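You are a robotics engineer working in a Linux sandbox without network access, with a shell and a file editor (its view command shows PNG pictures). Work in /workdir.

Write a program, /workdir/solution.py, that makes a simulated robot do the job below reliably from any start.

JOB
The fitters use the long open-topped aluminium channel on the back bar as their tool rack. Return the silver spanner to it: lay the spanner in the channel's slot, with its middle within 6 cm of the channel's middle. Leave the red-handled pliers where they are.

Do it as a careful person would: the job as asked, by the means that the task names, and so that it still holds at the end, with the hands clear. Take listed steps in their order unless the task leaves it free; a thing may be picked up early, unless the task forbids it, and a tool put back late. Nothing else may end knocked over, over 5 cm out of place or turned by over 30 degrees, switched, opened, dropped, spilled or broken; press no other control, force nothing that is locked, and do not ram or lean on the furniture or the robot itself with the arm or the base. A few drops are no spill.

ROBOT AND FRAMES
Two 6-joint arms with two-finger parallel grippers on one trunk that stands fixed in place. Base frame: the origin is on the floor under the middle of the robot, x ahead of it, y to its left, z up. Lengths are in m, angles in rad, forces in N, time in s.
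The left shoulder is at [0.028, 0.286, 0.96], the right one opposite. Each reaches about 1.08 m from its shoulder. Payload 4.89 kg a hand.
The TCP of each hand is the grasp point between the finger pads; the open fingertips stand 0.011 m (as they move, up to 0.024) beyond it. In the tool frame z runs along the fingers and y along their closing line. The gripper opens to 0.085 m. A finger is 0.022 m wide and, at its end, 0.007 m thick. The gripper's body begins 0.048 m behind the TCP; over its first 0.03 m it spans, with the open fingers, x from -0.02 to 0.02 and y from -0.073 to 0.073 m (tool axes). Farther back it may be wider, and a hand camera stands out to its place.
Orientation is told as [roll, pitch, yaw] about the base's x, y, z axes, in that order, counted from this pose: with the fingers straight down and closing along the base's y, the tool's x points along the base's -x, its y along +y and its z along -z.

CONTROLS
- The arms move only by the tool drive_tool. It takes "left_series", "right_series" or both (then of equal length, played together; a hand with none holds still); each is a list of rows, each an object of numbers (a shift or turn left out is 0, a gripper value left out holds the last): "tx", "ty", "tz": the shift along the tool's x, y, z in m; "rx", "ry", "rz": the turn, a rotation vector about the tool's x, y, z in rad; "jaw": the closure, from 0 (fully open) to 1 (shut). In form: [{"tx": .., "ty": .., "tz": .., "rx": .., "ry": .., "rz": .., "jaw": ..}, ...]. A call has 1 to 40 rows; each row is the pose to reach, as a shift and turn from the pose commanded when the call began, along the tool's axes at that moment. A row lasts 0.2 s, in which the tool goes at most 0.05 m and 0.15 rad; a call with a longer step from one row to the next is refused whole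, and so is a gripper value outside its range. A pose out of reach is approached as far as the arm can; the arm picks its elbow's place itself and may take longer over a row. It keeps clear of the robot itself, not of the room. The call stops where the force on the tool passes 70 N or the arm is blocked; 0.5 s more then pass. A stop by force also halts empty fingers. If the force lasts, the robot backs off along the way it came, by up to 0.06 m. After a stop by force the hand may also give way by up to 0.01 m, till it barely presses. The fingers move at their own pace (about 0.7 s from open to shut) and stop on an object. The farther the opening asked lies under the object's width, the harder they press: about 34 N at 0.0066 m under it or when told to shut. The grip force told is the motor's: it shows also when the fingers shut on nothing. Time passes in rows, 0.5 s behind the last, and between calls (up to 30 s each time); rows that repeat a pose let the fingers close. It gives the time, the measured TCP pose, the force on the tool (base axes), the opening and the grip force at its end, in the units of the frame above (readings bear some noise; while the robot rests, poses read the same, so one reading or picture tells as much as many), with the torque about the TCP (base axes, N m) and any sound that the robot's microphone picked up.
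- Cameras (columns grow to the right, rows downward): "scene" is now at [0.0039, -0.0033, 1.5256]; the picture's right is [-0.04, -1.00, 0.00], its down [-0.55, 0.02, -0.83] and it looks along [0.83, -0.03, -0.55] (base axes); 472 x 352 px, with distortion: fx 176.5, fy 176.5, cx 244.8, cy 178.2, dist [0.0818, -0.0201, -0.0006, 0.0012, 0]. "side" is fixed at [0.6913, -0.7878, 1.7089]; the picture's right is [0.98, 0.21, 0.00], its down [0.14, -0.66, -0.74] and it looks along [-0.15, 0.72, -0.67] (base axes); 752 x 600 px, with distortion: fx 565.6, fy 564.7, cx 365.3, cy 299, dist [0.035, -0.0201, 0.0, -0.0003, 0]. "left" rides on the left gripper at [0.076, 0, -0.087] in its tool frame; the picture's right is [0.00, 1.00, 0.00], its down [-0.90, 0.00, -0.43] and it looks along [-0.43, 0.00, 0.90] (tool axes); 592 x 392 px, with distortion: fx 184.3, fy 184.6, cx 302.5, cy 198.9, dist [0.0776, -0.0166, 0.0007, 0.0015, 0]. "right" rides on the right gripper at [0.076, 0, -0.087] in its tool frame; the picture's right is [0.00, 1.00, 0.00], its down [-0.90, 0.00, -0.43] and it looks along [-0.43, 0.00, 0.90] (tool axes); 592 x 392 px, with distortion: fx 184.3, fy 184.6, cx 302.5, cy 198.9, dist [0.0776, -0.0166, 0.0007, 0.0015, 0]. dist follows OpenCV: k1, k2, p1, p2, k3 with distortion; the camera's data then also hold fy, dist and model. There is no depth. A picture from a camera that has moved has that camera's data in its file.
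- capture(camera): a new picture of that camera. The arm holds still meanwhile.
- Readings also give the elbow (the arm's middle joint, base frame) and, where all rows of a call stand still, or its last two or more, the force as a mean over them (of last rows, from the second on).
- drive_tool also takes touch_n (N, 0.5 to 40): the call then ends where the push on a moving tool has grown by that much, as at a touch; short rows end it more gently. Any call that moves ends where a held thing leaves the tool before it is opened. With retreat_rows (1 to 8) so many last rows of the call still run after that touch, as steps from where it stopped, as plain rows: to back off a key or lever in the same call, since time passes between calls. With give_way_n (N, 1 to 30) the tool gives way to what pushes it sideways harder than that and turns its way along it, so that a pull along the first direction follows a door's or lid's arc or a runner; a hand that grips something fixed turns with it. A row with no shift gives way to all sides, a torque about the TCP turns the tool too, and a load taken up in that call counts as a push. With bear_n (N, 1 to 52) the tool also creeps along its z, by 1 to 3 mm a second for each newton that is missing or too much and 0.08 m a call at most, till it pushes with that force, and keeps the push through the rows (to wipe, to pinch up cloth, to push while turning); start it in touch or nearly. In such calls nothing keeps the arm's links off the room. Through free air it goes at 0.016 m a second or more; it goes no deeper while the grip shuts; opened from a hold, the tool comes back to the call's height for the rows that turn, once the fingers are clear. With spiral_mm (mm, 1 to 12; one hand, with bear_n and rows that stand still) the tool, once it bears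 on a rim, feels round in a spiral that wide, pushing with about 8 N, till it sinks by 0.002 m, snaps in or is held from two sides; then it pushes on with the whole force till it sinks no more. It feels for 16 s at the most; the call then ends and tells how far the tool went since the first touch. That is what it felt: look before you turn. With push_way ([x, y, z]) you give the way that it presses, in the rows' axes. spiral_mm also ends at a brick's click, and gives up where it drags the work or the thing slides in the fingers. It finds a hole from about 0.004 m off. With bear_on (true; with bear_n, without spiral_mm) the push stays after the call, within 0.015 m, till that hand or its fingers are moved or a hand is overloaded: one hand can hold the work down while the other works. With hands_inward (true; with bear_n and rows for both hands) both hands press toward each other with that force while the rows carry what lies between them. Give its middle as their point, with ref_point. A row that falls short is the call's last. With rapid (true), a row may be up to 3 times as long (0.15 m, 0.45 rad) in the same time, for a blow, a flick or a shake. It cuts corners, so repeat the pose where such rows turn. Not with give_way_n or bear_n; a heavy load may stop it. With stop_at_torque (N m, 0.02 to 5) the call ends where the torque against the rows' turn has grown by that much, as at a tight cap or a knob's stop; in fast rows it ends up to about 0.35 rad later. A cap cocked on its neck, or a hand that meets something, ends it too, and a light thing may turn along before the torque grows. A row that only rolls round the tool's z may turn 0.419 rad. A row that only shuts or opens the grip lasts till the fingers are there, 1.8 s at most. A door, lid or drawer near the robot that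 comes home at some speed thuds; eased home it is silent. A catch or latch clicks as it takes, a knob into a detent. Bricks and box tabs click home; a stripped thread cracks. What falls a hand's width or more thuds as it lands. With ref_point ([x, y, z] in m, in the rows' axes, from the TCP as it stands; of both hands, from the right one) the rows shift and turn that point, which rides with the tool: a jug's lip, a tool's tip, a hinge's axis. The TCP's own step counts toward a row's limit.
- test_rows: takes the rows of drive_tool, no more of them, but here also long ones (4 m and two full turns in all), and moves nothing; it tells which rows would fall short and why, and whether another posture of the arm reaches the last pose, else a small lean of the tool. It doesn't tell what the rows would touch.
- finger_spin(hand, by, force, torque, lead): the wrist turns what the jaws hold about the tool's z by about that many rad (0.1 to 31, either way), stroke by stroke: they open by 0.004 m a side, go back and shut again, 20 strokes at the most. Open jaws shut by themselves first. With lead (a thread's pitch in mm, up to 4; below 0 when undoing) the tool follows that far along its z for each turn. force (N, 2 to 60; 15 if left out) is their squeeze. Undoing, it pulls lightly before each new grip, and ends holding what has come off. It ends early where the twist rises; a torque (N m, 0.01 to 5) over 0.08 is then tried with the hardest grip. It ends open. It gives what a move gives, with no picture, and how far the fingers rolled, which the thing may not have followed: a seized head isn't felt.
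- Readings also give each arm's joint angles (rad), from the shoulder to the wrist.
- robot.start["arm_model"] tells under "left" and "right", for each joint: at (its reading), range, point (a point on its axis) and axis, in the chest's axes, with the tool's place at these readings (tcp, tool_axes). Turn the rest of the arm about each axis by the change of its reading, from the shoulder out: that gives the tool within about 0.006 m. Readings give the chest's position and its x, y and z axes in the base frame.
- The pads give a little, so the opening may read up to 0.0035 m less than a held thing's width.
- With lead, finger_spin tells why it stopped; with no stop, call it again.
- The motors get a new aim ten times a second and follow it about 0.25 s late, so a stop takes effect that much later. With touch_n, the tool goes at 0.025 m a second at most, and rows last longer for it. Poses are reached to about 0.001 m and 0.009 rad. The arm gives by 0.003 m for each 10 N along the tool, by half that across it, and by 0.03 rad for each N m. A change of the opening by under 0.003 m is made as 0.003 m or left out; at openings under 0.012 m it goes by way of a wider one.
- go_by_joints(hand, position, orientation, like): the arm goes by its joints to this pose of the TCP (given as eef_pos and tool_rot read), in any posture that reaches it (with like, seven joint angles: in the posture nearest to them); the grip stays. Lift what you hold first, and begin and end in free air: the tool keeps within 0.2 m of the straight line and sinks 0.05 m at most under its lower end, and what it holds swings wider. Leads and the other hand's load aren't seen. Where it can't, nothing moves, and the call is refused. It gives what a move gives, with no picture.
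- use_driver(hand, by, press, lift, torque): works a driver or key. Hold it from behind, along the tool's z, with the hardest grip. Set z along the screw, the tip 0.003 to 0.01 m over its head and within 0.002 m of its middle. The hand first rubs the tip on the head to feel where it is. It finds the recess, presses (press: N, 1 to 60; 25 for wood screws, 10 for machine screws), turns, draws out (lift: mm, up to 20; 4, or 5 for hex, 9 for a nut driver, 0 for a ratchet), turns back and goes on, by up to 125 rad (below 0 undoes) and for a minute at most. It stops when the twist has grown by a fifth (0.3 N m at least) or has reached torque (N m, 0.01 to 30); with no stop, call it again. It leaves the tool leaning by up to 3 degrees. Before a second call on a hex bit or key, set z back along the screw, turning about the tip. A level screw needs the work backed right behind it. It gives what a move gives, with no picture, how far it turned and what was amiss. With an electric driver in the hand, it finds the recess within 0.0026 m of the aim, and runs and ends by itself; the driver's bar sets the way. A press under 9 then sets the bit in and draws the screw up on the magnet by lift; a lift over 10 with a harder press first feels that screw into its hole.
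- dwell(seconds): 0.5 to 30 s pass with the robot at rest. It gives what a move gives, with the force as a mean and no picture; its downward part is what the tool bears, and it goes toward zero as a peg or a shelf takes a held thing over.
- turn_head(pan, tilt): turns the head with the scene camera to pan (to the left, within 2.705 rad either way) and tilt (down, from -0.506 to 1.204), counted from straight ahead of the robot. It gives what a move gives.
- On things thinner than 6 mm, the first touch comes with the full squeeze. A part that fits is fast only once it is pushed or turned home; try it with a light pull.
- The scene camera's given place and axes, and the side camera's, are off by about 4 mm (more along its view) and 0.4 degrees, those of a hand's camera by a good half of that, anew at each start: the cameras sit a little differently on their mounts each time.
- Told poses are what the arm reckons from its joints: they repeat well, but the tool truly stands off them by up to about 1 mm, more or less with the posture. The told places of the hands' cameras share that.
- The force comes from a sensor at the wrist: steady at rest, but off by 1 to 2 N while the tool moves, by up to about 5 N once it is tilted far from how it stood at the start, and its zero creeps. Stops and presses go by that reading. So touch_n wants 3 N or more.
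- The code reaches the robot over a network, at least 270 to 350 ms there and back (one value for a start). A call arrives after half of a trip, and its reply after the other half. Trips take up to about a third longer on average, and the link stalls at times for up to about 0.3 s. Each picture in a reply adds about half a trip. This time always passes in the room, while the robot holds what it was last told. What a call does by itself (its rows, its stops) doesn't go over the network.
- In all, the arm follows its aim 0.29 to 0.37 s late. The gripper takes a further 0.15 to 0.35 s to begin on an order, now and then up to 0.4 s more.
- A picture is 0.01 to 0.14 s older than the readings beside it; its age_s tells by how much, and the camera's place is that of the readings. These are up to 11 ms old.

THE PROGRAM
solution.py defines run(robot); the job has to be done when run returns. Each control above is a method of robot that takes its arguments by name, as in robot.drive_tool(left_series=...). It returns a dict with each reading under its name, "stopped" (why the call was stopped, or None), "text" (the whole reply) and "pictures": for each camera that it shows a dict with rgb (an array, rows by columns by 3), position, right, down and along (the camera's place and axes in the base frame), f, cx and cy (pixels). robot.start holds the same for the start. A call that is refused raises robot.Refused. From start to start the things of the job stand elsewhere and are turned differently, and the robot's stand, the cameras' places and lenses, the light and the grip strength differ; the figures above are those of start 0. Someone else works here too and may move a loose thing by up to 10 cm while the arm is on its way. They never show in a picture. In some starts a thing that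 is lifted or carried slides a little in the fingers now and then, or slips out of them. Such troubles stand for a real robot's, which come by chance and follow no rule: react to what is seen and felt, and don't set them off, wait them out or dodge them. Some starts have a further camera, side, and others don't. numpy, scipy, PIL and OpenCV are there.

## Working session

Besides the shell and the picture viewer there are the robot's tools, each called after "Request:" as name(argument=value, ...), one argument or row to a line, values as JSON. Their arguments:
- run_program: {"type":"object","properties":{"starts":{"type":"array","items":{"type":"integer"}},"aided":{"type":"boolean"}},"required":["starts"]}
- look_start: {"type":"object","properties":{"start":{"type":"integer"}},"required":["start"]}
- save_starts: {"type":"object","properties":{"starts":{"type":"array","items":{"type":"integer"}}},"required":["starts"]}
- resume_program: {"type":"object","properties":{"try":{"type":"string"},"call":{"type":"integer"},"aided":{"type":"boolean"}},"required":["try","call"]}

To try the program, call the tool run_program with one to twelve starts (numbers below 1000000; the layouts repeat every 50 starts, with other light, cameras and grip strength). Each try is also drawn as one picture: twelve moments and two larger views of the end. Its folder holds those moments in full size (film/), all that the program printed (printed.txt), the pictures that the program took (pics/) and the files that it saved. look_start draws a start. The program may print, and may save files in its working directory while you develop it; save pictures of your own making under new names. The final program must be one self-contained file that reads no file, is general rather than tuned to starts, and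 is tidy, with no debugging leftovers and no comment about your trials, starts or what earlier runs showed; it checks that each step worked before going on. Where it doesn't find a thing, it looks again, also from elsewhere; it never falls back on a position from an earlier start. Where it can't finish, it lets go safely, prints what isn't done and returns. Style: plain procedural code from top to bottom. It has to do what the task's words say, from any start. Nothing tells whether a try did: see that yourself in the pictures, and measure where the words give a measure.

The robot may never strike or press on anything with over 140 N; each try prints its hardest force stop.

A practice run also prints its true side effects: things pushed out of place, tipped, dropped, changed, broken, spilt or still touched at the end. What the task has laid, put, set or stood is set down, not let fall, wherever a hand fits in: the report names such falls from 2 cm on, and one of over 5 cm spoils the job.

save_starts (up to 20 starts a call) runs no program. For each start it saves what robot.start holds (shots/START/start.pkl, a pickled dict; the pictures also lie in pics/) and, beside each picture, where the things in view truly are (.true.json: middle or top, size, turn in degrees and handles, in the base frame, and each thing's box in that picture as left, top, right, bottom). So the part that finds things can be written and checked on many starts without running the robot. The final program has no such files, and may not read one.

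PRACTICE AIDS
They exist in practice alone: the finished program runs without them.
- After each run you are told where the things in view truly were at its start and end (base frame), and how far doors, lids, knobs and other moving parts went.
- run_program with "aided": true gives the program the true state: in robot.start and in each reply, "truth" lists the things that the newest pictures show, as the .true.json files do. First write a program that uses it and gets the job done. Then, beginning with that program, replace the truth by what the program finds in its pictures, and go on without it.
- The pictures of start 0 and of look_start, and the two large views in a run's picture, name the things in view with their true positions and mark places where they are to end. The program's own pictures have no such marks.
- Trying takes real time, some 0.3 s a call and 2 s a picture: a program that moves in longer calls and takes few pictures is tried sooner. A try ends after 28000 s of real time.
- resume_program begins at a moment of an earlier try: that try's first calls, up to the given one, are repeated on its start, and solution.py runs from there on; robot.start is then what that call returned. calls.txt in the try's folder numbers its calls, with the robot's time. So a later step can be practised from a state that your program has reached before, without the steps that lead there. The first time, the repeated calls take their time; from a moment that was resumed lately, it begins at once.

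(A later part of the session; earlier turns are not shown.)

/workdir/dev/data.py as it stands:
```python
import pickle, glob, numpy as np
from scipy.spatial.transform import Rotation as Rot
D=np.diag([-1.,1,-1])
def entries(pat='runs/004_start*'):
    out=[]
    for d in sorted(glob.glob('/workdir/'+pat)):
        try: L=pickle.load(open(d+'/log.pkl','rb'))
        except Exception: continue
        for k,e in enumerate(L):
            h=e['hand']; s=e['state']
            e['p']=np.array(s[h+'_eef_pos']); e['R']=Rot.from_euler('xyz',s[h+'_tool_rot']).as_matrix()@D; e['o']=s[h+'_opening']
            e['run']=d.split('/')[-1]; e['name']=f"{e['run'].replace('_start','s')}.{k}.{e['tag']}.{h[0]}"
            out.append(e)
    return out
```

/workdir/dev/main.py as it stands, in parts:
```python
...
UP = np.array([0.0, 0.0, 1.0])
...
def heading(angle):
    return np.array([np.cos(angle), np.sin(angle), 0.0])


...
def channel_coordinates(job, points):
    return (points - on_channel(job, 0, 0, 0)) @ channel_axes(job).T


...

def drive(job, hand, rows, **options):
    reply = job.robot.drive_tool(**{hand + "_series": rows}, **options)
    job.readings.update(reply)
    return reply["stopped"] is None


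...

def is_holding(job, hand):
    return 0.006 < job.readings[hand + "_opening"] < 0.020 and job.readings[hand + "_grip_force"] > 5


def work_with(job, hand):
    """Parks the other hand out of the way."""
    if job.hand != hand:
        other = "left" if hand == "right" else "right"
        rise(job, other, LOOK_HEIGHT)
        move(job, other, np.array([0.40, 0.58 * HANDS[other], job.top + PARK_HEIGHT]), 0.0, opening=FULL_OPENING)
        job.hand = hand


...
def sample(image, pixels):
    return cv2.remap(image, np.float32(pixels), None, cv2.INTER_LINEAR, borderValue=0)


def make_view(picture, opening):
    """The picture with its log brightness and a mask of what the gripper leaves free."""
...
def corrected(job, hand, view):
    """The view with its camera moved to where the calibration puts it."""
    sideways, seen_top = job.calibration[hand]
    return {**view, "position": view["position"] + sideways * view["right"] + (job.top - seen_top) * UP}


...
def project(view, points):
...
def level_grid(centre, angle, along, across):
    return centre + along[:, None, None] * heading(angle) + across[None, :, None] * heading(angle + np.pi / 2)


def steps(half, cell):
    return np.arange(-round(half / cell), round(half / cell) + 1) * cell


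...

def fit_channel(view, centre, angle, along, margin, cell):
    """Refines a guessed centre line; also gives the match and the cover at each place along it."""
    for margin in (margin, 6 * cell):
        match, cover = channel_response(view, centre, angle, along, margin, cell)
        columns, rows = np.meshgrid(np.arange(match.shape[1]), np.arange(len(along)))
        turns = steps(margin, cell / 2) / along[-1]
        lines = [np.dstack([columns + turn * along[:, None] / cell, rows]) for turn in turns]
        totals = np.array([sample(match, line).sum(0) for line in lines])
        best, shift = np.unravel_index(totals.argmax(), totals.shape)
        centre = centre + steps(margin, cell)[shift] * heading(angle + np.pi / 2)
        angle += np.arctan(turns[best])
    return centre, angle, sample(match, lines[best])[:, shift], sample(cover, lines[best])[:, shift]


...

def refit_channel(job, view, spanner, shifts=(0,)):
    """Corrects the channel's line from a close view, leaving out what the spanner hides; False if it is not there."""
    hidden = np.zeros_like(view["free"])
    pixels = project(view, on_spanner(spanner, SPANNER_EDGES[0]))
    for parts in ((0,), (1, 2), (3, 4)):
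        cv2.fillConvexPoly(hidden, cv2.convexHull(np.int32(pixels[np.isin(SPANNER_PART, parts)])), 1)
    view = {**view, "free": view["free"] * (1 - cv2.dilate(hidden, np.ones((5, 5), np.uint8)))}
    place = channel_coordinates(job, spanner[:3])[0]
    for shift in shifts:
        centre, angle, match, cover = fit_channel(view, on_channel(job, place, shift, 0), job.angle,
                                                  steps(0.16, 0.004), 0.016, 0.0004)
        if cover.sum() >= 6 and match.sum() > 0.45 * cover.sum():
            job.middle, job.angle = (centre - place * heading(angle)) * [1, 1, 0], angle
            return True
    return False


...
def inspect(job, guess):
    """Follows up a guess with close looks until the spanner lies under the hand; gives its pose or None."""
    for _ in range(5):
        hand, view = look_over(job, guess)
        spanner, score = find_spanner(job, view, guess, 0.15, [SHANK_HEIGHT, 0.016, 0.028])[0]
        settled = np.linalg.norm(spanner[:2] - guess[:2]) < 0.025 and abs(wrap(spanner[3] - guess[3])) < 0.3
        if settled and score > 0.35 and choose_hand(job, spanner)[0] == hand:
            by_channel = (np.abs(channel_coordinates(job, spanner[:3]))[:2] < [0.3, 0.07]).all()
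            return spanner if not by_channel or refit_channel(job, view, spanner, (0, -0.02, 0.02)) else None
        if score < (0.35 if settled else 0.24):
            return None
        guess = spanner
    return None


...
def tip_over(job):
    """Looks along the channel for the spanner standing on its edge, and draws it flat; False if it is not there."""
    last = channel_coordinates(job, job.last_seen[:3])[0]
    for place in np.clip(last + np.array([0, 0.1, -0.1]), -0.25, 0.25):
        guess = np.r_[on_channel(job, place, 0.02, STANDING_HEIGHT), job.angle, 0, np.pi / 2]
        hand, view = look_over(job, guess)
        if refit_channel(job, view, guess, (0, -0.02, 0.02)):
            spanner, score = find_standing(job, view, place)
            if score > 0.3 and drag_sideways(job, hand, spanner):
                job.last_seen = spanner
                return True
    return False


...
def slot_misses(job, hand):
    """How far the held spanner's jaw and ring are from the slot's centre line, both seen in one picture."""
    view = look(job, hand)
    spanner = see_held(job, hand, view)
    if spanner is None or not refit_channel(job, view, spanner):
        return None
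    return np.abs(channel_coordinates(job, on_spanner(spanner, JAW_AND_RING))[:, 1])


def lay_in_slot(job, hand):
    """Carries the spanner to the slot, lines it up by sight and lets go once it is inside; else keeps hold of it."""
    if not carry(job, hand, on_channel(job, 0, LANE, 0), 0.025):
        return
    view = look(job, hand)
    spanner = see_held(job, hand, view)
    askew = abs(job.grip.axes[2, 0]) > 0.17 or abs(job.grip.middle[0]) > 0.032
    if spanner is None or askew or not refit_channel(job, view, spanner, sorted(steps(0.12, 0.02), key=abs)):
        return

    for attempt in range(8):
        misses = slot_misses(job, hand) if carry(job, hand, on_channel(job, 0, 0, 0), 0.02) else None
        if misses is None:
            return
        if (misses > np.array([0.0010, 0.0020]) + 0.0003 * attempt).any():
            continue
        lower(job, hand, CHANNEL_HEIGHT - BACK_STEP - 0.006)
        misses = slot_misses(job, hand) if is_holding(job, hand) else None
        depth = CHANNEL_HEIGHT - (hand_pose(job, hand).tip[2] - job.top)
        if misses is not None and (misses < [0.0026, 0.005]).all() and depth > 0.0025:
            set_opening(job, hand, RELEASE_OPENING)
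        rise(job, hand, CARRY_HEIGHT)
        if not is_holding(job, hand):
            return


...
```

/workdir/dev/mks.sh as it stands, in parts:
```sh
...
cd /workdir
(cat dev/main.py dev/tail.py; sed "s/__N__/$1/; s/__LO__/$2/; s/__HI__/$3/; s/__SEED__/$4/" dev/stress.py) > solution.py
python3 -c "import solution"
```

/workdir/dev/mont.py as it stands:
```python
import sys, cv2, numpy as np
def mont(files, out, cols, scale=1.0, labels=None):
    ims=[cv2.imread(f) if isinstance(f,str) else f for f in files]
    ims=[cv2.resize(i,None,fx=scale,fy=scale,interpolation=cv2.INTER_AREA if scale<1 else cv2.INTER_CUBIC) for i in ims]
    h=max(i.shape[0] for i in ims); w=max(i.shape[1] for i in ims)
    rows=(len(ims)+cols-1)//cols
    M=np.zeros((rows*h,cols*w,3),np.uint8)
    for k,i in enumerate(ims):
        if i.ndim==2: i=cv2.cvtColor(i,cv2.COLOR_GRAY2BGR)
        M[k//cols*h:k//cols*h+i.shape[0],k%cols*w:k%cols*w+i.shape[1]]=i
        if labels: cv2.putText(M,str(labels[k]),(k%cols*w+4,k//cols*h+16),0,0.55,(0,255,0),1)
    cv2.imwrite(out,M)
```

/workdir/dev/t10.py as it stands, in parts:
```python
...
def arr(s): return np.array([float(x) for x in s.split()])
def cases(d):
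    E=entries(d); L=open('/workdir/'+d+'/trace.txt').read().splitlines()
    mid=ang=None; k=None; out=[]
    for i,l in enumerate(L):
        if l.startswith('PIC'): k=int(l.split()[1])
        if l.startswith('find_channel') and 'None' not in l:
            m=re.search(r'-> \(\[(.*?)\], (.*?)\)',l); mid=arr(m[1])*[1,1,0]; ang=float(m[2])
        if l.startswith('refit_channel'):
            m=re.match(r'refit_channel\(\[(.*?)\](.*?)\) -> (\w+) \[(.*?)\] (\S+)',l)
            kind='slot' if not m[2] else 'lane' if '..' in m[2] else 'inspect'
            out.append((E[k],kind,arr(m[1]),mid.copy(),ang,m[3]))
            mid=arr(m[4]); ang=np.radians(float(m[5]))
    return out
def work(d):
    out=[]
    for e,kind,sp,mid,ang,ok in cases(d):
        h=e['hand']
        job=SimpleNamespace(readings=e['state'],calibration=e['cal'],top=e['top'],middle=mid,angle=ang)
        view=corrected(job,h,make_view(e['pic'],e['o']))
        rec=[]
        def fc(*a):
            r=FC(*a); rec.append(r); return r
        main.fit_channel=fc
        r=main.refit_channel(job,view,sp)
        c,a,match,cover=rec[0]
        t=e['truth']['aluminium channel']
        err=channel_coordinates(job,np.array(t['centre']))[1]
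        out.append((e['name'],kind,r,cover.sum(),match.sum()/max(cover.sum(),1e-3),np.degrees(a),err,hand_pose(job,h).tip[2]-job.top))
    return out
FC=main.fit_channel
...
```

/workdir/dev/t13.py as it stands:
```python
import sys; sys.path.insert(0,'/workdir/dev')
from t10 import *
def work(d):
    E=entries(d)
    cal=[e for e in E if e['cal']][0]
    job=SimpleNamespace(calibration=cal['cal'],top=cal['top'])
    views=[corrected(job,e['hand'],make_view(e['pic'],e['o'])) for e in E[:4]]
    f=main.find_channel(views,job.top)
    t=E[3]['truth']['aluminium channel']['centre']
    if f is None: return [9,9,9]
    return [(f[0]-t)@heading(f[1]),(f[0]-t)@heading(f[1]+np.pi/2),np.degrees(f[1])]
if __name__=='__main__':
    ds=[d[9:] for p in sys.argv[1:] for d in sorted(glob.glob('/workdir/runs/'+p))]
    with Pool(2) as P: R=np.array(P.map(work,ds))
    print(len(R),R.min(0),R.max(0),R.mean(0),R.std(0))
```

Request:
run_program(
  starts=[7,57,107,157,56],
  aided=true,
)

```text
start 7: the program ran to its end; ended at 104 s after 52 calls; force stops 0; side effects: none; picture: runs/016_start7/film.png
truly, at the start (base frame, m): spanner middle [0.675, 0.162, 1.034], turned 82.0 degrees; aluminium channel middle [0.875, -0.21, 1.042], turned 8.0 degrees
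truly, at the end (base frame, m): spanner middle [0.877, -0.206, 1.037], turned 100.0 degrees; aluminium channel middle [0.874, -0.21, 1.042], turned 8.0 degrees; pliers middle [0.718, -0.399, 1.038], turned 90.0 degrees
Done: the spanner lies in the slot, 0.3 cm from the channel's middle.
pics 19 picks 2 slips 0 cpu 21

start 57: the program ran to its end; ended at 135 s after 67 calls; force stops 0; side effects: none; picture: runs/016_start57/film.png
truly, at the start (base frame, m): spanner middle [0.675, 0.162, 1.034], turned 82.0 degrees; aluminium channel middle [0.875, -0.21, 1.042], turned 8.0 degrees
truly, at the end (base frame, m): spanner middle [0.877, -0.209, 1.037], turned 99.0 degrees; aluminium channel middle [0.874, -0.21, 1.042], turned 8.0 degrees; pliers middle [0.718, -0.399, 1.038], turned 90.0 degrees
Done: the spanner lies in the slot, 1.2 cm from the channel's middle.
pics 26 picks 3 slips 0 cpu 25

start 107: the program ran to its end; ended at 199 s after 101 calls; force stops 0; side effects: none; picture: runs/016_start107/film.png
truly, at the start (base frame, m): spanner middle [0.675, 0.162, 1.034], turned 82.0 degrees; aluminium channel middle [0.875, -0.21, 1.042], turned 8.0 degrees
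truly, at the end (base frame, m): spanner middle [0.878, -0.207, 1.037], turned 100.0 degrees; aluminium channel middle [0.874, -0.21, 1.042], turned 8.0 degrees; pliers middle [0.718, -0.399, 1.038], turned 90.0 degrees
Done: the spanner lies in the slot, 0.9 cm from the channel's middle.
pics 35 picks 4 slips 0 cpu 31

start 157: the program ran to its end; ended at 122 s after 61 calls; force stops 0; side effects: none; picture: runs/016_start157/film.png
truly, at the start (base frame, m): spanner middle [0.675, 0.162, 1.034], turned 82.0 degrees; aluminium channel middle [0.875, -0.21, 1.042], turned 8.0 degrees; pliers middle [0.718, -0.399, 1.038], turned 90.0 degrees
truly, at the end (base frame, m): spanner middle [0.875, -0.207, 1.037], turned 100.0 degrees; aluminium channel middle [0.871, -0.211, 1.042], turned 8.0 degrees; pliers middle [0.718, -0.399, 1.038], turned 90.0 degrees
Done: the spanner lies in the slot, 0.8 cm from the channel's middle.
pics 23 picks 2 slips 0 cpu 24

start 56: the program ran to its end; ended at 77 s after 38 calls; force stops 0; side effects: none; picture: runs/016_start56/film.png
truly, at the start (base frame, m): spanner middle [0.583, 0.139, 1.034], turned 110.0 degrees; aluminium channel middle [0.825, -0.16, 1.042], turned 8.0 degrees
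truly, at the end (base frame, m): spanner middle [0.827, -0.164, 1.037], turned 99.0 degrees; aluminium channel middle [0.823, -0.16, 1.042], turned 8.0 degrees; pliers middle [0.668, -0.349, 1.038], turned 90.0 degrees
Done: the spanner lies in the slot, 1.0 cm from the channel's middle.
pics 16 picks 1 slips 0 cpu 20
```

```bash
cd /workdir; python3 dev/sum.py 016; for s in 7 107 157; do echo == $s; grep "^slot_misses\|^set_open\|^PIC.*TRUE\|^move.*False" runs/016_start$s/trace.txt | tail -n 32 | cut -c1-150 | grep -A30 -m1 slot_misses | head -24; done
```

```text
016_start7 S pick let_go pick m m m release S
016_start56 S pick m m m release S
016_start57 S nopick pick let_go pick m m m m m m release S
016_start107 S pick let_go pick norefit m let_go pick m m m norefit m let_go pick m m release S S
016_start157 S pick let_go pick m m m m m m m release S
== 7
slot_misses(right) -> [0.0019 0.0003] 
PIC 12 right TRUE [0.876, -0.207, 1.069] 99.0 tilt 11
slot_misses(right) -> [0.0008 0.0018] 
move(right, [ 0.8772 -0.2076  1.0434]) -> False | t 84.0 tip [ 0.8778 -0.2074  1.0504] open 0.0136 F [0.0, -0.2, 0.1] stopped in row 8 (right hand): t
PIC 13 right TRUE [0.876, -0.207, 1.053] 99.0 tilt 11
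slot_misses(right) -> [0.0003 0.0027] 
set_opening(right, 0.0178) -> None | t 86.6 tip [ 0.8775 -0.2073  1.0522] open 0.0175 F [0.9, 0.3, 2.5] 
PIC 14 right TRUE [0.877, -0.206, 1.037] 100.0 tilt 1
PIC 15 right TRUE [0.877, -0.206, 1.037] 100.0 tilt 1
PIC 16 left TRUE [0.877, -0.206, 1.037] 100.0 tilt 1
PIC 17 right TRUE [0.877, -0.206, 1.037] 100.0 tilt 1
PIC 18 left TRUE [0.877, -0.206, 1.037] 100.0 tilt 1
== 107
slot_misses(right) -> [0.0007 0.0021] 
PIC 17 right TRUE [0.875, -0.209, 1.069] 99.0 tilt 11
slot_misses(right) -> [0.0011 0.0008] 
move(right, [ 0.8764 -0.208   1.0431]) -> False | t 119.2 tip [ 0.8761 -0.2078  1.0526] open 0.0137 F [0.7, -0.3, 1.6] stopped in row 7 (right hand): 
PIC 18 right TRUE [0.875, -0.209, 1.055] 98.0 tilt 12
slot_misses(right) -> [0.0001 0.0003] 
PIC 19 right TRUE [0.875, -0.209, 1.069] 99.0 tilt 11
slot_misses(right) -> None 
move(right, [ 0.695  -0.0331  1.0201]) -> False | t 130.0 tip [ 0.6953 -0.0333  1.0308] open 0.0137 F [1.3, -0.3, 1.0] stopped in row 14 (right hand):
set_opening(right, 0.0290) -> None | t 131.9 tip [ 0.6953 -0.0333  1.0309] open 0.0289 F [0.7, -0.4, 0.3] 
PIC 20 right TRUE [0.695, -0.034, 1.034] 98.0 tilt 1
PIC 21 right TRUE [0.695, -0.034, 1.034] 98.0 tilt 1
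move(right, [ 0.6951 -0.0336  1.0161]) -> False | t 145.3 tip [ 0.6954 -0.0337  1.0305] open 0.0289 F [0.7, 0.4, 1.0] stopped in row 13 (right hand): 
PIC 22 right TRUE [0.695, -0.034, 1.034] 98.0 tilt 1
set_opening(right, 0) -> None | t 147.8 tip [ 0.6954 -0.0338  1.031 ] open 0.0137 F [-0.2, 0.2, 2.1] 
PIC 23 right TRUE [0.776, -0.223, 1.07] 99.0 tilt 1
PIC 24 right TRUE [0.876, -0.208, 1.068] 99.0 tilt 11
slot_misses(right) -> [0.     0.0016] 
move(right, [ 0.8775 -0.2072  1.0435]) -> False | t 158.5 tip [ 0.878  -0.207   1.0497] open 0.0137 F [1.5, 0.6, 1.1] stopped in row 8 (right hand): t
PIC 25 right TRUE [0.877, -0.208, 1.052] 99.0 tilt 11
slot_misses(right) -> [0.0013 0.0039] 
set_opening(right, 0.0178) -> None | t 161.0 tip [ 0.8778 -0.2069  1.0501] open 0.0172 F [2.2, 0.6, 1.5] 
PIC 26 right TRUE [0.878, -0.207, 1.037] 100.0 tilt 1
PIC 27 left TRUE [0.878, -0.207, 1.037] 100.0 tilt 1
== 157
slot_misses(right) -> [0.001  0.0023] 
PIC 12 right TRUE [0.877, -0.207, 1.068] 100.0 tilt 12
slot_misses(right) -> [0.0001 0.001 ] 
move(right, [ 0.878  -0.2066  1.0442]) -> False | t 90.7 tip [ 0.8786 -0.2064  1.049 ] open 0.0137 F [1.3, 0.4, 0.4] stopped in row 8 (right hand): th
PIC 13 right TRUE [0.877, -0.207, 1.051] 100.0 tilt 12
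slot_misses(right) -> [0.0006 0.006 ] 
PIC 14 right TRUE [0.874, -0.207, 1.069] 98.0 tilt 11
slot_misses(right) -> [0.0003 0.0042] 
PIC 15 right TRUE [0.876, -0.207, 1.068] 100.0 tilt 12
slot_misses(right) -> [0.0003 0.0032] 
PIC 16 right TRUE [0.875, -0.207, 1.069] 99.0 tilt 12
slot_misses(right) -> [0.0015 0.0021] 
move(right, [ 0.8759 -0.2065  1.0442]) -> False | t 101.3 tip [ 0.8759 -0.2065  1.0522] open 0.0137 F [0.3, 0.6, 1.1] stopped in row 8 (right hand): t
PIC 17 right TRUE [0.875, -0.207, 1.054] 99.0 tilt 12
slot_misses(right) -> [0.0007 0.0017] 
set_opening(right, 0.0178) -> None | t 104.0 tip [ 0.8756 -0.2066  1.0532] open 0.0176 F [0.1, 0.2, 2.6] 
PIC 18 right TRUE [0.875, -0.207, 1.037] 100.0 tilt 1
PIC 19 right TRUE [0.875, -0.207, 1.037] 100.0 tilt 1
PIC 20 left TRUE [0.875, -0.207, 1.037] 100.0 tilt 1
PIC 21 right TRUE [0.875, -0.207, 1.037] 100.0 tilt 1
PIC 22 left TRUE [0.875, -0.207, 1.037] 100.0 tilt 1
```

```bash
cd /workdir; python3 dev/t10.py '014_*' '016_*' | head -18; grep -B2 "^refit.*False" runs/016_start107/trace.txt | cut -c1-160
```

```text
slot 41 fail 2
   cover [10.  10.8 15.  22.  23.  25.2 30. ]
   match [0.2441 0.4037 0.4753 0.7413 0.8368 0.8776 0.8988]
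   angle [ 97.72    97.7241  98.03    98.5268  99.4378 100.5811 100.6358]
   err [-0.0008 -0.0008 -0.0004  0.0003  0.0022  0.0043  0.0043]
      016s157.12.close.r True 10 0.74 99.44 0.0021 z 0.036
      016s157.11.close.r True 11 0.78 99.37 0.0018 z 0.036
      016s157.15.close.r True 12 0.73 98.72 0.0005 z 0.036
      016s57.16.close.r True 14 0.47 100.57 0.0043 z 0.036
      016s57.19.close.r True 15 0.46 100.64 0.0043 z 0.035
      016s7.12.close.r True 15 0.57 99.44 0.0020 z 0.036
      016s107.19.close.r False 30 0.24 98.60 -0.0004 z 0.036
      016s107.11.close.r False 16 0.44 98.66 0.0012 z 0.036
      016s57.19.close.r True 15 0.46 100.64 0.0043 z 0.035
      016s57.16.close.r True 14 0.47 100.57 0.0043 z 0.036
      016s107.24.close.r True 19 0.48 98.67 0.0005 z 0.035
      016s107.16.close.r True 17 0.49 98.81 0.0001 z 0.037
lane 12 fail 0
PIC 11 right TRUE [0.877, -0.208, 1.069] 98.0 tilt 12
see_held(right) -> [ 0.8775 -0.2076  1.0724  1.7183 -0.0036 -0.1991] grip [ 0.0005  0.0002 -0.006 ][ 0.9999 -0.0165  0.0022]
refit_channel([ 0.8775 -0.2076  1.0724  1.7183 -0.0036 -0.1991]) -> False [ 0.8759 -0.2076  0.    ] 98.45 top 1.0302
--
PIC 19 right TRUE [0.875, -0.209, 1.069] 99.0 tilt 11
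see_held(right) -> [ 0.8755 -0.2075  1.0724  1.7321 -0.0015 -0.199 ] grip [ 0.0006  0.0001 -0.0064][ 0.9998 -0.0196 -0.0014]
refit_channel([ 0.8755 -0.2075  1.0724  1.7321 -0.0015 -0.199 ]) -> False [ 0.8743 -0.2078  0.    ] 98.67 top 1.0301
```

```bash
cd /workdir; python3 - <<'EOF'
s=open('dev/main.py').read()
def rep(a,b):
    global s
    assert s.count(a)==1,(s.count(a),a)
    s=s.replace(a,b)
rep("def fit_channel(view, centre, angle, along, margin, cell):","def fit_channel(view, centre, angle, along, margin, cell, turning=True):")
rep("turns = steps(margin, cell / 2) / along[-1]","turns = steps(margin if turning else 0, cell / 2) / along[-1]")
rep("def refit_channel(job, view, spanner, shifts=(0,)):","def refit_channel(job, view, spanner, shifts=(0, -0.02, 0.02), turning=True):")
rep("steps(0.16, 0.004), 0.016, 0.0004)","steps(0.16, 0.004), 0.016, 0.0004, turning)")
rep("refit_channel(job, view, spanner, (0, -0.02, 0.02))","refit_channel(job, view, spanner)")
rep("refit_channel(job, view, guess, (0, -0.02, 0.02))","refit_channel(job, view, guess)")
rep('''    if spanner is None or not refit_channel(job, view, spanner):
        return None
    return np.abs''','''    # Too little of the channel shows past the spanner to tell its direction anew.
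    if spanner is None or not refit_channel(job, view, spanner, (0,), turning=False):
        return None
    return np.abs''')
open('dev/main.py','w').write(s)
t=open('dev/t10.py').read()
t=t.replace("mid=arr(m[4]); ang=np.radians(float(m[5]))","if kind!='slot' or abs(channel_coordinates(SimpleNamespace(middle=mid,angle=ang,top=1.03),arr(m[1])[:3])[1])>0.05: mid=arr(m[4]); ang=np.radians(float(m[5]))")
t=t.replace("r=main.refit_channel(job,view,sp)","r=main.refit_channel(job,view,sp,(0,),kind!='slot')")
open('dev/t15.py','w').write(t)
EOF
python3 dev/t15.py '014_*' '016_*' | head -17;  python3 dev/t15.py '009_*' '010_*' '015_*' '012_*' | head -17
```

```text
slot 41 fail 5
   cover [ 8.   8.8 11.  22.  24.  26.2 27. ]
   match [0.1874 0.2224 0.4068 0.7223 0.8241 0.8724 0.8988]
   angle [97.94 97.94 98.03 98.46 98.67 98.67 98.67]
   err [-0.0004 -0.0004 -0.0003  0.0004  0.0008  0.0013  0.0013]
      016s57.16.close.r True 8 0.72 98.42 0.0005 z 0.036
      016s7.12.close.r True 9 0.79 98.65 0.0004 z 0.036
      016s57.18.close.r True 10 0.72 98.42 0.0005 z 0.036
      016s57.19.close.r True 10 0.68 98.42 0.0005 z 0.035
      016s157.11.close.r True 11 0.81 98.65 0.0005 z 0.036
      016s157.16.close.r True 11 0.72 98.65 0.0005 z 0.036
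      016s157.14.close.r False 26 0.19 98.65 -0.0003 z 0.036
      016s107.19.close.r False 27 0.23 98.45 0.0012 z 0.036
      016s157.12.close.r False 18 0.39 98.65 -0.0003 z 0.036
      016s107.11.close.r False 16 0.40 98.45 0.0012 z 0.036
      016s157.15.close.r False 19 0.41 98.65 -0.0003 z 0.036
      016s107.24.close.r True 19 0.48 98.67 0.0005 z 0.035
slot 124 fail 0
   cover [10. 20. 22. 23. 45. 46. 46.]
   match [0.62   0.6904 0.776  0.8331 0.8801 0.8924 0.9045]
   angle [97.9    97.9993 98.05   98.3    98.6124 98.7202 98.78  ]
   err [-0.0016 -0.0013 -0.001   0.0002  0.0014  0.0025  0.0028]
      012s4.65.close.r True 10 0.90 98.22 0.0011 z 0.036
      012s4.70.close.r True 11 0.86 98.22 0.0011 z 0.036
      009s56.19.close.r True 20 0.88 97.90 0.0001 z 0.019
      010s13.10.close.r True 20 0.87 98.27 0.0011 z 0.019
      015s13.14.close.r True 20 0.85 98.26 0.0010 z 0.019
      010s1.10.close.r True 21 0.82 98.20 0.0001 z 0.019
      012s16.54.close.r True 23 0.62 98.00 -0.0007 z 0.036
      012s4.75.close.r True 23 0.65 98.22 0.0015 z 0.036
      010s15.10.close.l True 22 0.68 98.78 0.0002 z 0.019
      010s15.8.close.l True 24 0.70 98.78 0.0002 z 0.035
      010s15.9.close.l True 24 0.71 98.78 0.0002 z 0.037
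      009s61.27.close.r True 23 0.74 98.49 0.0007 z 0.018
```

```bash
cd /workdir; cat > dev/t12.py <<'EOF'
import sys; sys.path.insert(0,'/workdir/dev')
from t15 import *
from mont import mont
ims=[];labs=[]
for d,ks in (('runs/016_start157',(11,14)),('runs/016_start107',(11,19,24)),('runs/016_start57',(16,))):
  for e,kind,sp,mid,ang,ok in cases(d):
    if int(e['name'].split('.')[1]) not in ks: continue
    h=e['hand']
    job=SimpleNamespace(readings=e['state'],calibration=e['cal'],top=e['top'],middle=mid,angle=ang)
    view=corrected(job,h,make_view(e['pic'],e['o']))
    rec=[]
    def fc(*a):
        r=FC(*a); rec.append((a[0],r)); return r
    main.fit_channel=fc
    main.refit_channel(job,view,sp,(0,),False)
    v,(c,a,m,cov)=rec[0]
    print(e['name'],np.int32(m*10)[cov>0],np.nonzero(cov)[0])
    im=e['pic']['rgb'][:,:,::-1].copy()
    im=cv2.resize(im,None,fx=3,fy=3,interpolation=cv2.INTER_CUBIC)
    fr=cv2.resize(v['free'],None,fx=3,fy=3,interpolation=cv2.INTER_NEAREST)
    cs,_=cv2.findContours(np.uint8(fr<0.5),cv2.RETR_LIST,cv2.CHAIN_APPROX_NONE); cv2.drawContours(im,cs,-1,(0,0,255),1)
    for ac,z in ((-.02,.024),(-.017,.024),(.017,.024),(.02,.024),(-.017,.003),(.017,.003)):
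        for p in project(view,level_grid(c+z*UP,a,steps(0.16,0.008),np.array([ac])))[:,0]: cv2.circle(im,(int(p[0]*3+1),int(p[1]*3+1)),1,(0,255,0) if z>0.01 else (255,255,0),-1)
    ims.append(im[:750,650:1200]); labs.append(e['name'])
mont(ims,'view/r.png',3,1.0,labs)
EOF
python3 dev/t12.py
```

```text
016s157.11.close.r [6 5 6 8 8 8 8 8 8 8 8] [54 55 62 63 64 65 66 67 68 69 70]
016s157.14.close.r [1 2 0 0 0 0 0 0 0 1 1 2 2 2 2 3 1 3 2 2 2 2 2 2 2 2] [40 41 42 43 44 45 46 47 48 49 50 51 52 53 54 55 61 62 63 64 65 66 67 68 69 70]
016s107.11.close.r [2 2 3 0 0 0 0 0 0 7 7 7 8 7 7 7] [ 2  3  4  5  6  7  8 54 55 63 64 65 66 67 68 69]
016s107.19.close.r [1 1 0 0 1 1 1 1 1 1 2 2 3 3 3 4 0 0 3 3 3 3 3 3 3 2 3] [40 41 42 43 44 45 46 47 48 49 50 51 52 53 54 55 56 60 61 62 63 64 65 66 67 68 69]
016s107.24.close.r [ 4  3  3  3  1  1  1  1 -1  5  3  5  7  8  7  8  8  8  8] [ 1  2  3  4  5  6  7  8 17 54 55 62 63 64 65 66 67 68 69]
016s57.16.close.r [0 7 7 8 8 8 8 8] [54 63 64 65 66 67 68 69]
```

View /workdir/view/r.png

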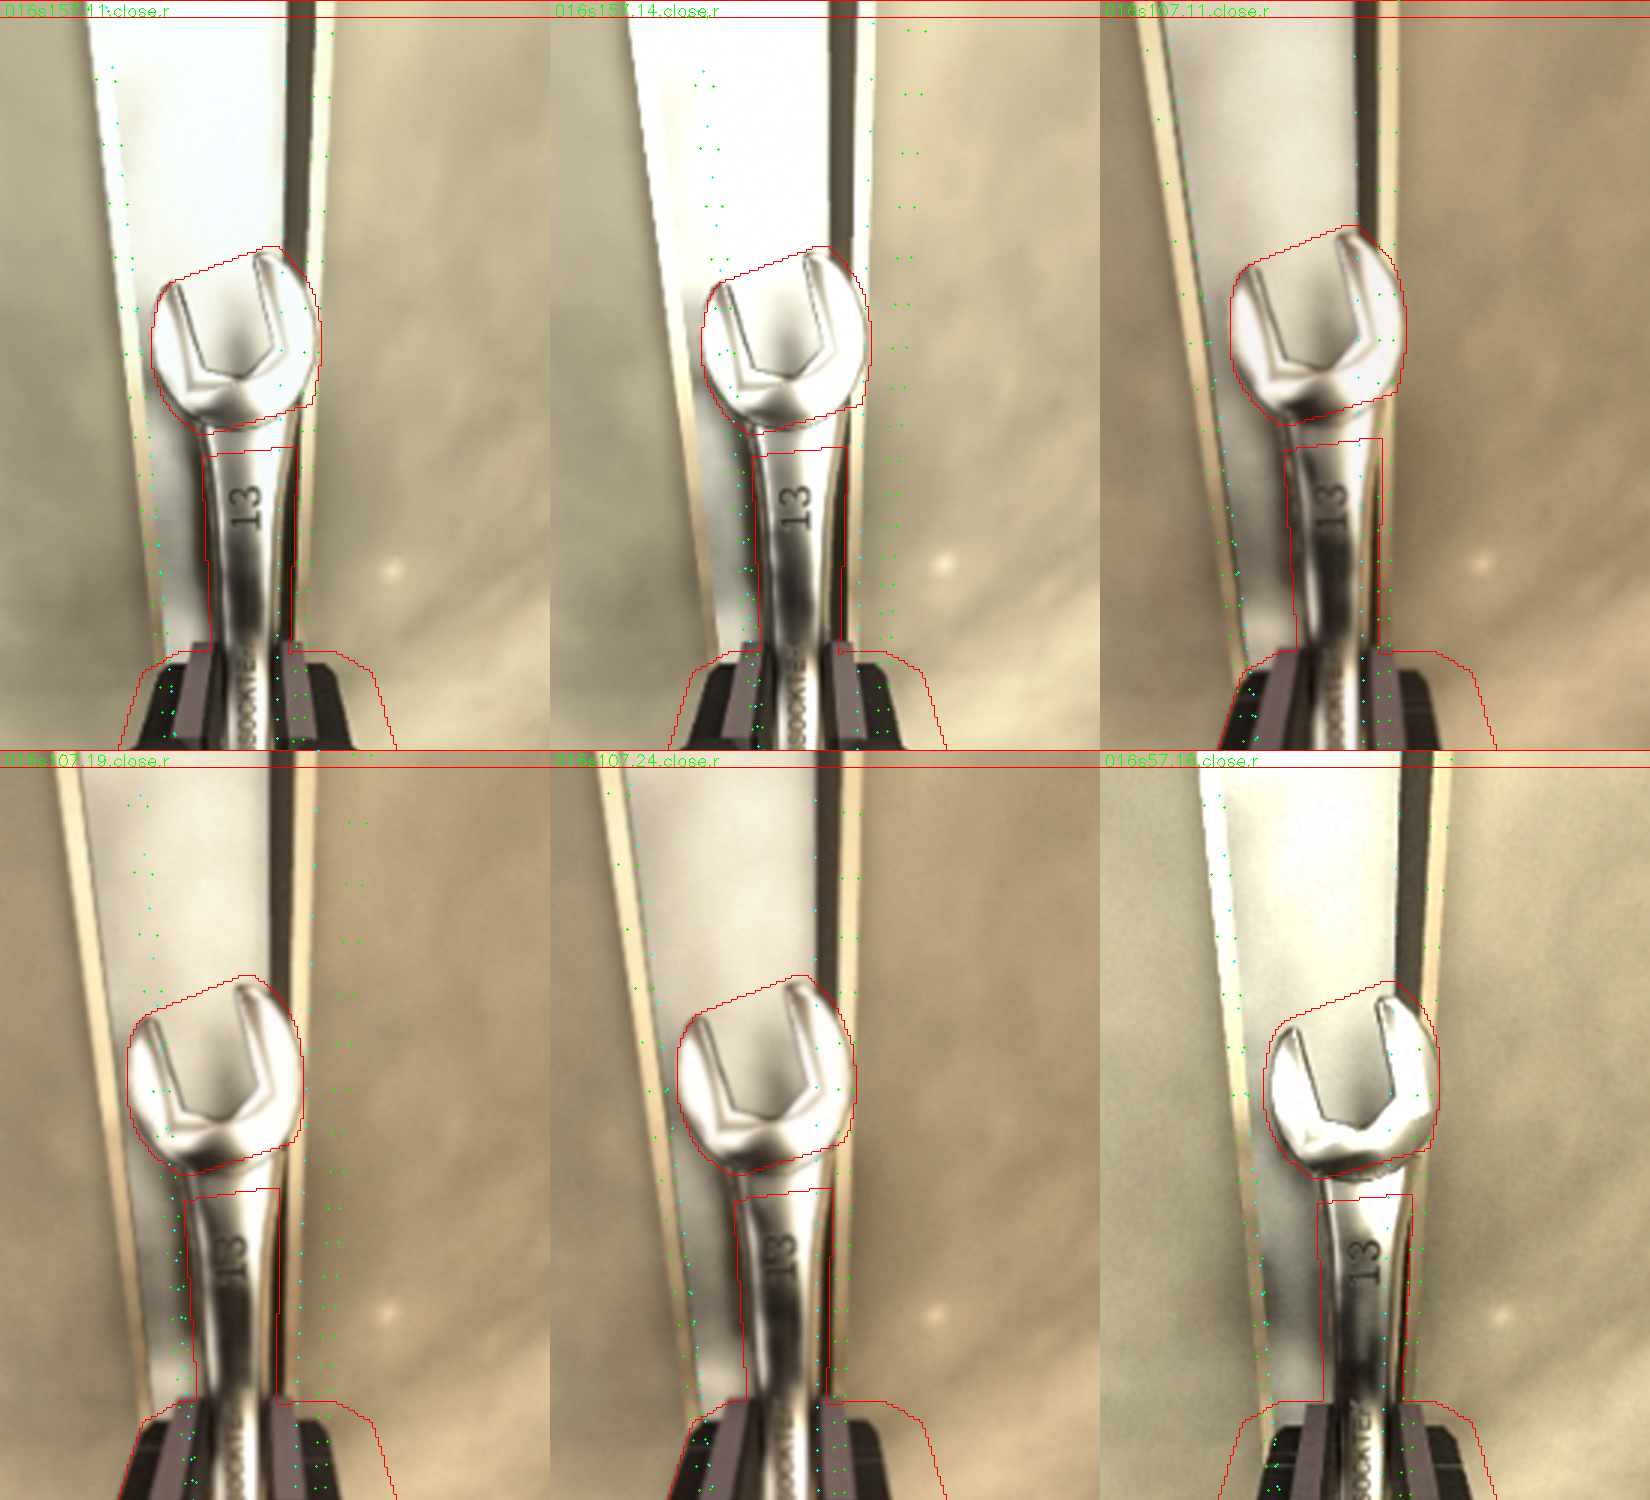

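```bash
cd /workdir; cat > dev/t16.py <<'EOF'
import sys; sys.path.insert(0,'/workdir/dev')
from t15 import *
def work(d):
    out=[]
    C=cases(d)
    for e,kind,sp,mid,ang,ok in C[:10]:
        h=e['hand']
        job=SimpleNamespace(readings=e['state'],calibration=e['cal'],top=e['top'],middle=mid,angle=ang)
        view=corrected(job,h,make_view(e['pic'],e['o']))
        t=np.array(e['truth']['aluminium channel']['centre'])
        lane=abs(channel_coordinates(job,sp[:3])[1])>0.05 and kind!='inspect'
        kind='lane' if lane else kind
        for sh in (0,0.01,-0.01,0.03,-0.03,0.045,-0.045):
            rec=[]
            def fc(*a):
                r=FC(*a); rec.append(r); return r
            main.fit_channel=fc
            j=SimpleNamespace(**vars(job))
            r=main.refit_channel(j,view,sp,(sh,),kind!='slot')
            c,a,m,cov=rec[0]
            err=abs((t-c)@heading(a+np.pi/2))
            out.append((e['name'],kind,sh,r,err,cov.sum(),m.sum()/max(cov.sum(),1),(m>0.5).sum(),(m>0.6).sum()))
    return out
if __name__=='__main__':
    ds=[d[9:] for p in sys.argv[1:] for d in sorted(glob.glob('/workdir/runs/'+p))]
    with Pool(2) as P: R=sum(P.map(work,ds),[])
    for kind in ('slot','lane','inspect'):
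        G=[r for r in R if r[1]==kind and r[4]<0.006]; B=[r for r in R if r[1]==kind and r[4]>=0.006]
        print(kind,'good',len(G),'rejected',sum(not r[3] for r in G if abs(r[2])<0.02),'bad',len(B),'accepted',sum(r[3] for r in B),'bad near',sum(abs(r[2])<0.02 for r in B))
        G=[r for r in G if abs(r[2])<0.02]
        for j,n in ((6,'mean'),(7,'n>.5'),(8,'n>.6')):
            print('  ',n,'good',np.percentile([r[j] for r in G],[0,1,5,50]),'bad',np.percentile([r[j] for r in B],[50,95,99,100]))
        print('   share good',np.percentile([r[8]/max(r[5],1) for r in G],[0,1,5,50]),'bad',np.percentile([r[8]/max(r[5],1) for r in B],[50,95,99,100]))
EOF
time python3 dev/t16.py '009_*' '012_*' '015_*' '016_*'
python3 - <<'EOF'
s=open('/workdir/dev/main.py').read()
a="totals = np.array([sample(match, line).sum(0) for line in lines])"
assert a in s
s=s.replace(a,"totals = np.array([sample(match * np.abs(match), line).sum(0) for line in lines])")
open('/workdir/dev/main.py','w').write(s)
EOF
python3 dev/t16.py '009_*' '012_*' '015_*' '016_*'; python3 dev/t13.py '009_*' '010_*' '011_*'
```

```text
slot good 193 rejected 8 bad 269 accepted 0 bad near 5
   mean good [0.3921 0.3921 0.4718 0.8077] bad [0.2654 0.3481 0.3565 0.3612]
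   n>.5 good [ 7.   7.   7.6 22. ] bad [0.   3.   6.32 9.  ]
   n>.6 good [ 6.  6.  7. 22.] bad [0. 0. 0. 0.]
   share good [0.3333 0.3333 0.4126 1.    ] bad [0. 0. 0. 0.]
lane good 171 rejected 0 bad 228 accepted 83 bad near 0
   mean good [0.793  0.7947 0.8031 0.8361] bad [0.3583 0.5224 0.5419 0.5437]
   n>.5 good [43. 43. 43. 45.] bad [ 0.   32.3  36.73 37.  ]
   n>.6 good [43. 43. 43. 45.] bad [0.   0.   0.73 3.  ]
   share good [0.9565 0.9773 0.9778 1.    ] bad [0.     0.     0.0192 0.0789]
inspect good 171 rejected 0 bad 228 accepted 42 bad near 0
   mean good [0.5488 0.5558 0.618  0.742 ] bad [0.3434 0.6723 0.7196 0.7372]
   n>.5 good [45. 50. 59. 70.] bad [ 0.   71.65 75.   75.  ]
   n>.6 good [17. 20. 36. 65.] bad [ 0.  56.9 67.  75. ]
   share good [0.2441 0.2857 0.527  0.9429] bad [0.     0.7656 0.9054 1.    ]
slot good 198 rejected 9 bad 264 accepted 0 bad near 0
   mean good [0.3921 0.3921 0.4764 0.807 ] bad [0.2666 0.3471 0.355  0.3612]
   n>.5 good [ 7.  7.  7. 22.] bad [0.   3.   6.37 9.  ]
   n>.6 good [ 7.  7.  7. 22.] bad [0. 0. 0. 0.]
   share good [0.381  0.381  0.4375 1.    ] bad [0. 0. 0. 0.]
lane good 171 rejected 0 bad 228 accepted 83 bad near 0
   mean good [0.7954 0.7974 0.8032 0.8366] bad [0.3583 0.5226 0.5419 0.5437]
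   n>.5 good [43. 43. 43. 45.] bad [ 0. 33. 36. 37.]
   n>.6 good [42.  42.7 43.  45. ] bad [0.   0.   0.73 3.  ]
   share good [0.9545 0.9559 0.9778 1.    ] bad [0.     0.     0.0192 0.0789]
inspect good 171 rejected 0 bad 228 accepted 42 bad near 0
   mean good [0.5488 0.5537 0.6187 0.7458] bad [0.3434 0.6723 0.7196 0.7372]
   n>.5 good [45.  48.5 57.5 70. ] bad [ 0.   71.65 75.   75.  ]
   n>.6 good [17.  19.1 36.5 65. ] bad [ 0.  56.9 67.  75. ]
   share good [0.2441 0.2732 0.5416 0.9559] bad [0.     0.7656 0.9054 1.    ]
36 [-0.003  -0.0019 97.9153] [ 0.0062  0.0082 98.6417] [ 0.0007  0.0013 98.355 ] [0.0024 0.0024 0.1919]
real	0m30.318s
user	0m51.922s
sys	0m1.845s
```

```bash
cd /workdir; python3 - <<'EOF'
s=open('/workdir/dev/t16.py').read()
s+='''
        for r in sorted(B,key=lambda r:-r[8])[:12 if kind=='inspect' else 0]: print('      ',r[0],r[2],'err %.4f cover %d mean %.2f'%r[4:7],r[8])
        for r in sorted(G,key=lambda r:r[8]/r[5])[:6 if kind=='inspect' else 0]: print('   g  ',r[0],r[2],'err %.4f cover %d mean %.2f'%r[4:7],r[8])
'''
open('/workdir/dev/t16.py','w').write(s)
EOF
python3 dev/t16.py '009_*' '012_*' '015_*' '016_*' | tail -n 18
```

```text
       012s16.34.close.r 0.03 err 0.0387 cover 75 mean 0.72 75
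       012s16.34.close.r 0.045 err 0.0389 cover 75 mean 0.71 72
       012s16.9.close.r 0.03 err 0.0384 cover 74 mean 0.70 67
       012s16.9.close.r 0.045 err 0.0386 cover 74 mean 0.70 67
       012s1.28.close.r 0.03 err 0.0373 cover 74 mean 0.68 66
       012s1.28.close.r 0.045 err 0.0371 cover 74 mean 0.67 66
       009s54.26.close.r 0.03 err 0.0367 cover 75 mean 0.59 62
       009s54.26.close.r 0.045 err 0.0369 cover 75 mean 0.59 62
       015s13.9.close.r -0.03 err 0.0382 cover 75 mean 0.74 62
       012s1.25.close.r 0.03 err 0.0373 cover 74 mean 0.68 61
       015s13.9.close.r -0.045 err 0.0380 cover 75 mean 0.74 61
       012s1.25.close.r 0.045 err 0.0375 cover 74 mean 0.67 59
   g   009s50.29.close.r 0 err 0.0003 cover 69 mean 0.55 17
   g   009s50.29.close.r -0.01 err 0.0003 cover 69 mean 0.55 17
   g   009s50.29.close.r 0.01 err 0.0003 cover 70 mean 0.56 20
   g   009s54.33.close.r 0 err 0.0001 cover 71 mean 0.60 36
   g   009s54.33.close.r 0.01 err 0.0001 cover 71 mean 0.60 36
   g   009s54.33.close.r -0.01 err 0.0001 cover 71 mean 0.60 36
```

```bash
cd /workdir; python3 - <<'EOF'
s=open('/workdir/dev/t16.py').read()
s=s.replace("(m>0.5).sum(),(m>0.6).sum()))","np.sort(m)[-max(6,int(cov.sum()/3)):].mean(),np.sort(m)[-max(6,int(cov.sum()/2)):].mean()))")
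s=s.replace("(7,'n>.5'),(8,'n>.6')","(7,'third'),(8,'half')")
s=s[:s.index("        print('   share good'")]
open('/workdir/dev/t16.py','w').write(s)
EOF
python3 dev/t16.py '009_*' '010_*' '012_*' '014_*' '015_*' '016_*'
```

```text
slot good 339 rejected 9 bad 452 accepted 0 bad near 0
   mean good [0.3921 0.4046 0.4897 0.8164] bad [0.278  0.3505 0.3579 0.3652]
   third good [0.7596 0.7974 0.8183 0.8875] bad [0.4648 0.4984 0.5029 0.5056]
   half good [0.7515 0.7575 0.7954 0.8735] bad [0.4475 0.4911 0.4962 0.4984]
lane good 222 rejected 0 bad 296 accepted 110 bad near 0
   mean good [0.7954 0.7981 0.8036 0.838 ] bad [0.3583 0.5251 0.5436 0.574 ]
   third good [0.8301 0.8333 0.8424 0.8792] bad [0.4139 0.5648 0.5755 0.6083]
   half good [0.8267 0.8304 0.8378 0.8747] bad [0.406  0.5583 0.5685 0.6016]
inspect good 219 rejected 0 bad 292 accepted 42 bad near 0
   mean good [0.5242 0.5264 0.6026 0.7363] bad [0.3284 0.6157 0.7117 0.7372]
   third good [0.6111 0.6141 0.6816 0.8068] bad [0.4064 0.7383 0.7895 0.8236]
   half good [0.5833 0.5876 0.6672 0.7923] bad [0.3923 0.7228 0.7762 0.8155]
```

```bash
cd /workdir; python3 - <<'EOF'
s=open('dev/main.py').read()
def rep(a,b):
    global s
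    assert s.count(a)==1,(s.count(a),a)
    s=s.replace(a,b)
rep("def refit_channel(job, view, spanner, shifts=(0, -0.02, 0.02), turning=True):","def refit_channel(job, view, spanner, shifts=(0, -0.02, 0.02), turning=True, least=0.53):")
rep("        if cover.sum() >= 6 and match.sum() > 0.45 * cover.sum():\n","        clearest = np.sort(match)[-max(int(cover.sum() / 3), 6):]\n        if clearest.mean() > least:\n")
rep("    if spanner is None or askew or not refit_channel(job, view, spanner, sorted(steps(0.12, 0.02), key=abs)):","    if spanner is None or askew or not refit_channel(job, view, spanner, sorted(steps(0.12, 0.02), key=abs), least=0.7):")
open('dev/main.py','w').write(s)
EOF
python3 dev/t15.py '014_*' '016_*' | grep -A4 "^slot"; sed -n '/^def lay_in_slot/,$p' dev/main.py; awk 'length>125' dev/main.py | wc -l; awk '{ if (length>m) m=length } END {print m}' dev/main.py
```

```text
slot 41 fail 0
   cover [ 8.   8.8 10.  21.  23.  23.2 24. ]
   match [0.3921 0.4011 0.4779 0.7413 0.8391 0.8836 0.8988]
   angle [97.94 97.94 98.03 98.46 98.67 98.67 98.67]
   err [-0.0008 -0.0004 -0.0004  0.0004  0.0006  0.0007  0.0008]
def lay_in_slot(job, hand):
    """Carries the spanner to the slot, lines it up by sight and lets go once it is inside; else keeps hold of it."""
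    if not carry(job, hand, on_channel(job, 0, LANE, 0), 0.025):
        return
    view = look(job, hand)
    spanner = see_held(job, hand, view)
    askew = abs(job.grip.axes[2, 0]) > 0.17 or abs(job.grip.middle[0]) > 0.032
    if spanner is None or askew or not refit_channel(job, view, spanner, sorted(steps(0.12, 0.02), key=abs), least=0.7):
        return

    for attempt in range(8):
        misses = slot_misses(job, hand) if carry(job, hand, on_channel(job, 0, 0, 0), 0.02) else None
        if misses is None:
            return
        if (misses > np.array([0.0010, 0.0020]) + 0.0003 * attempt).any():
            continue
        lower(job, hand, CHANNEL_HEIGHT - BACK_STEP - 0.006)
        misses = slot_misses(job, hand) if is_holding(job, hand) else None
        depth = CHANNEL_HEIGHT - (hand_pose(job, hand).tip[2] - job.top)
        if misses is not None and (misses < [0.0026, 0.005]).all() and depth > 0.0025:
            set_opening(job, hand, RELEASE_OPENING)
        rise(job, hand, CARRY_HEIGHT)
        if not is_holding(job, hand):
            return


def return_spanner(job):
    """Works until the spanner is seen in the middle of the slot. Gives None, or what is not done."""
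    for attempt in range(24):
        if attempt % 4 == 0 and not survey(job):
            return "the channel was not found"
        spanner = job.last_seen = locate_spanner(job)
        if spanner is None:
            return "the spanner was not found"
        hand = job.hand

        if lies_in_slot(job, hand, spanner):
            if abs(channel_coordinates(job, spanner[:3])[0]) > MIDDLE_TOLERANCE:
                push_to_middle(job, hand, spanner)
                continue
            if not survey(job):
                return "the spanner is in the slot, but its place there could not be checked"
            distance = np.linalg.norm(spanner[:2] - job.middle[:2])
            if distance < MIDDLE_TOLERANCE:
                print(f"Done: the spanner lies in the slot, {distance * 100:.1f} cm from the channel's middle.")
                return None
            continue

        grip = plan_grip(job, spanner)
        if grip is None:
            drag_sideways(job, hand, spanner)
        elif pick_up(job, hand, spanner, *grip):
            if choose_hand(job, spanner)[1]:
                lay_in_slot(job, hand)
            # Still held means out of this hand's reach or badly gripped: it is set down and taken afresh.
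            if is_holding(job, hand) and carry(job, hand, bare_spot(job), 0.025):
                let_go(job, hand)
    return "the spanner could not be laid in the middle of the slot"


def run(robot):
    job = SimpleNamespace(robot=robot, readings=dict(robot.start), hand=None, top=None, calibration=None, views=[],
                          middle=None, angle=None, last_seen=None, grip=None, failed_grips=[])
    try:
        problem = return_spanner(job)
    except robot.Refused as refusal:
        problem = f"the robot refused a step ({refusal})"
    if problem:
        print(f"Not done: {problem}.")
        if job.hand:
            let_go(job, job.hand)
            rise(job, job.hand, PARK_HEIGHT)
1
129
```

```bash
cd /workdir; python3 - <<'EOF'
s=open('dev/main.py').read()
def rep(a,b):
    global s
    assert s.count(a)==1,(s.count(a),a)
    s=s.replace(a,b)
rep('''def is_holding(job, hand):
    return 0.006 < job.readings[hand + "_opening"] < 0.020 and job.readings[hand + "_grip_force"] > 5


''','')
rep('''def drive(job, hand, rows, **options):
    reply = job.robot.drive_tool(**{hand + "_series": rows}, **options)
    job.readings.update(reply)
    return reply["stopped"] is None
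''','''def is_holding(job, hand):
    return 0.006 < job.readings[hand + "_opening"] < 0.020 and job.readings[hand + "_grip_force"] > 5


def drive(job, hand, rows, **options):
    carrying = is_holding(job, hand) and "jaw" not in rows[0]
    reply = job.robot.drive_tool(**{hand + "_series": rows}, **options)
    job.readings.update(reply)
    if carrying and not is_holding(job, hand):
        print("The spanner slipped out of the fingers; looking for it again.")
    return reply["stopped"] is None
''')
open('dev/main.py','w').write(s)
EOF
awk 'length>120 {print NR": "$0}' dev/main.py
```

```text
267:     likeness = [(sample(slope, np.dstack([middle + spread, rows])) * sample(slope, np.dstack([middle - spread, rows]))).sum()
368:         centres, angles, matches, covers = zip(*(fit_channel(view, centre, angle, along, 0.03, 0.001) for view in views))
540:             job.calibration = {hand: (np.mean([camera_offset(view) for view in views[hand]]), tops[hand]) for hand in HANDS}
621:                 footprint = level_grid(point, spanner[3], steps(FINGER_HALF, 0.001), steps(opening / 2 + thickness, 0.0005))
624:             failures = sum(np.linalg.norm((point - other)[:2]) < 0.022 and opening >= width for other, width in job.failed_grips)
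```

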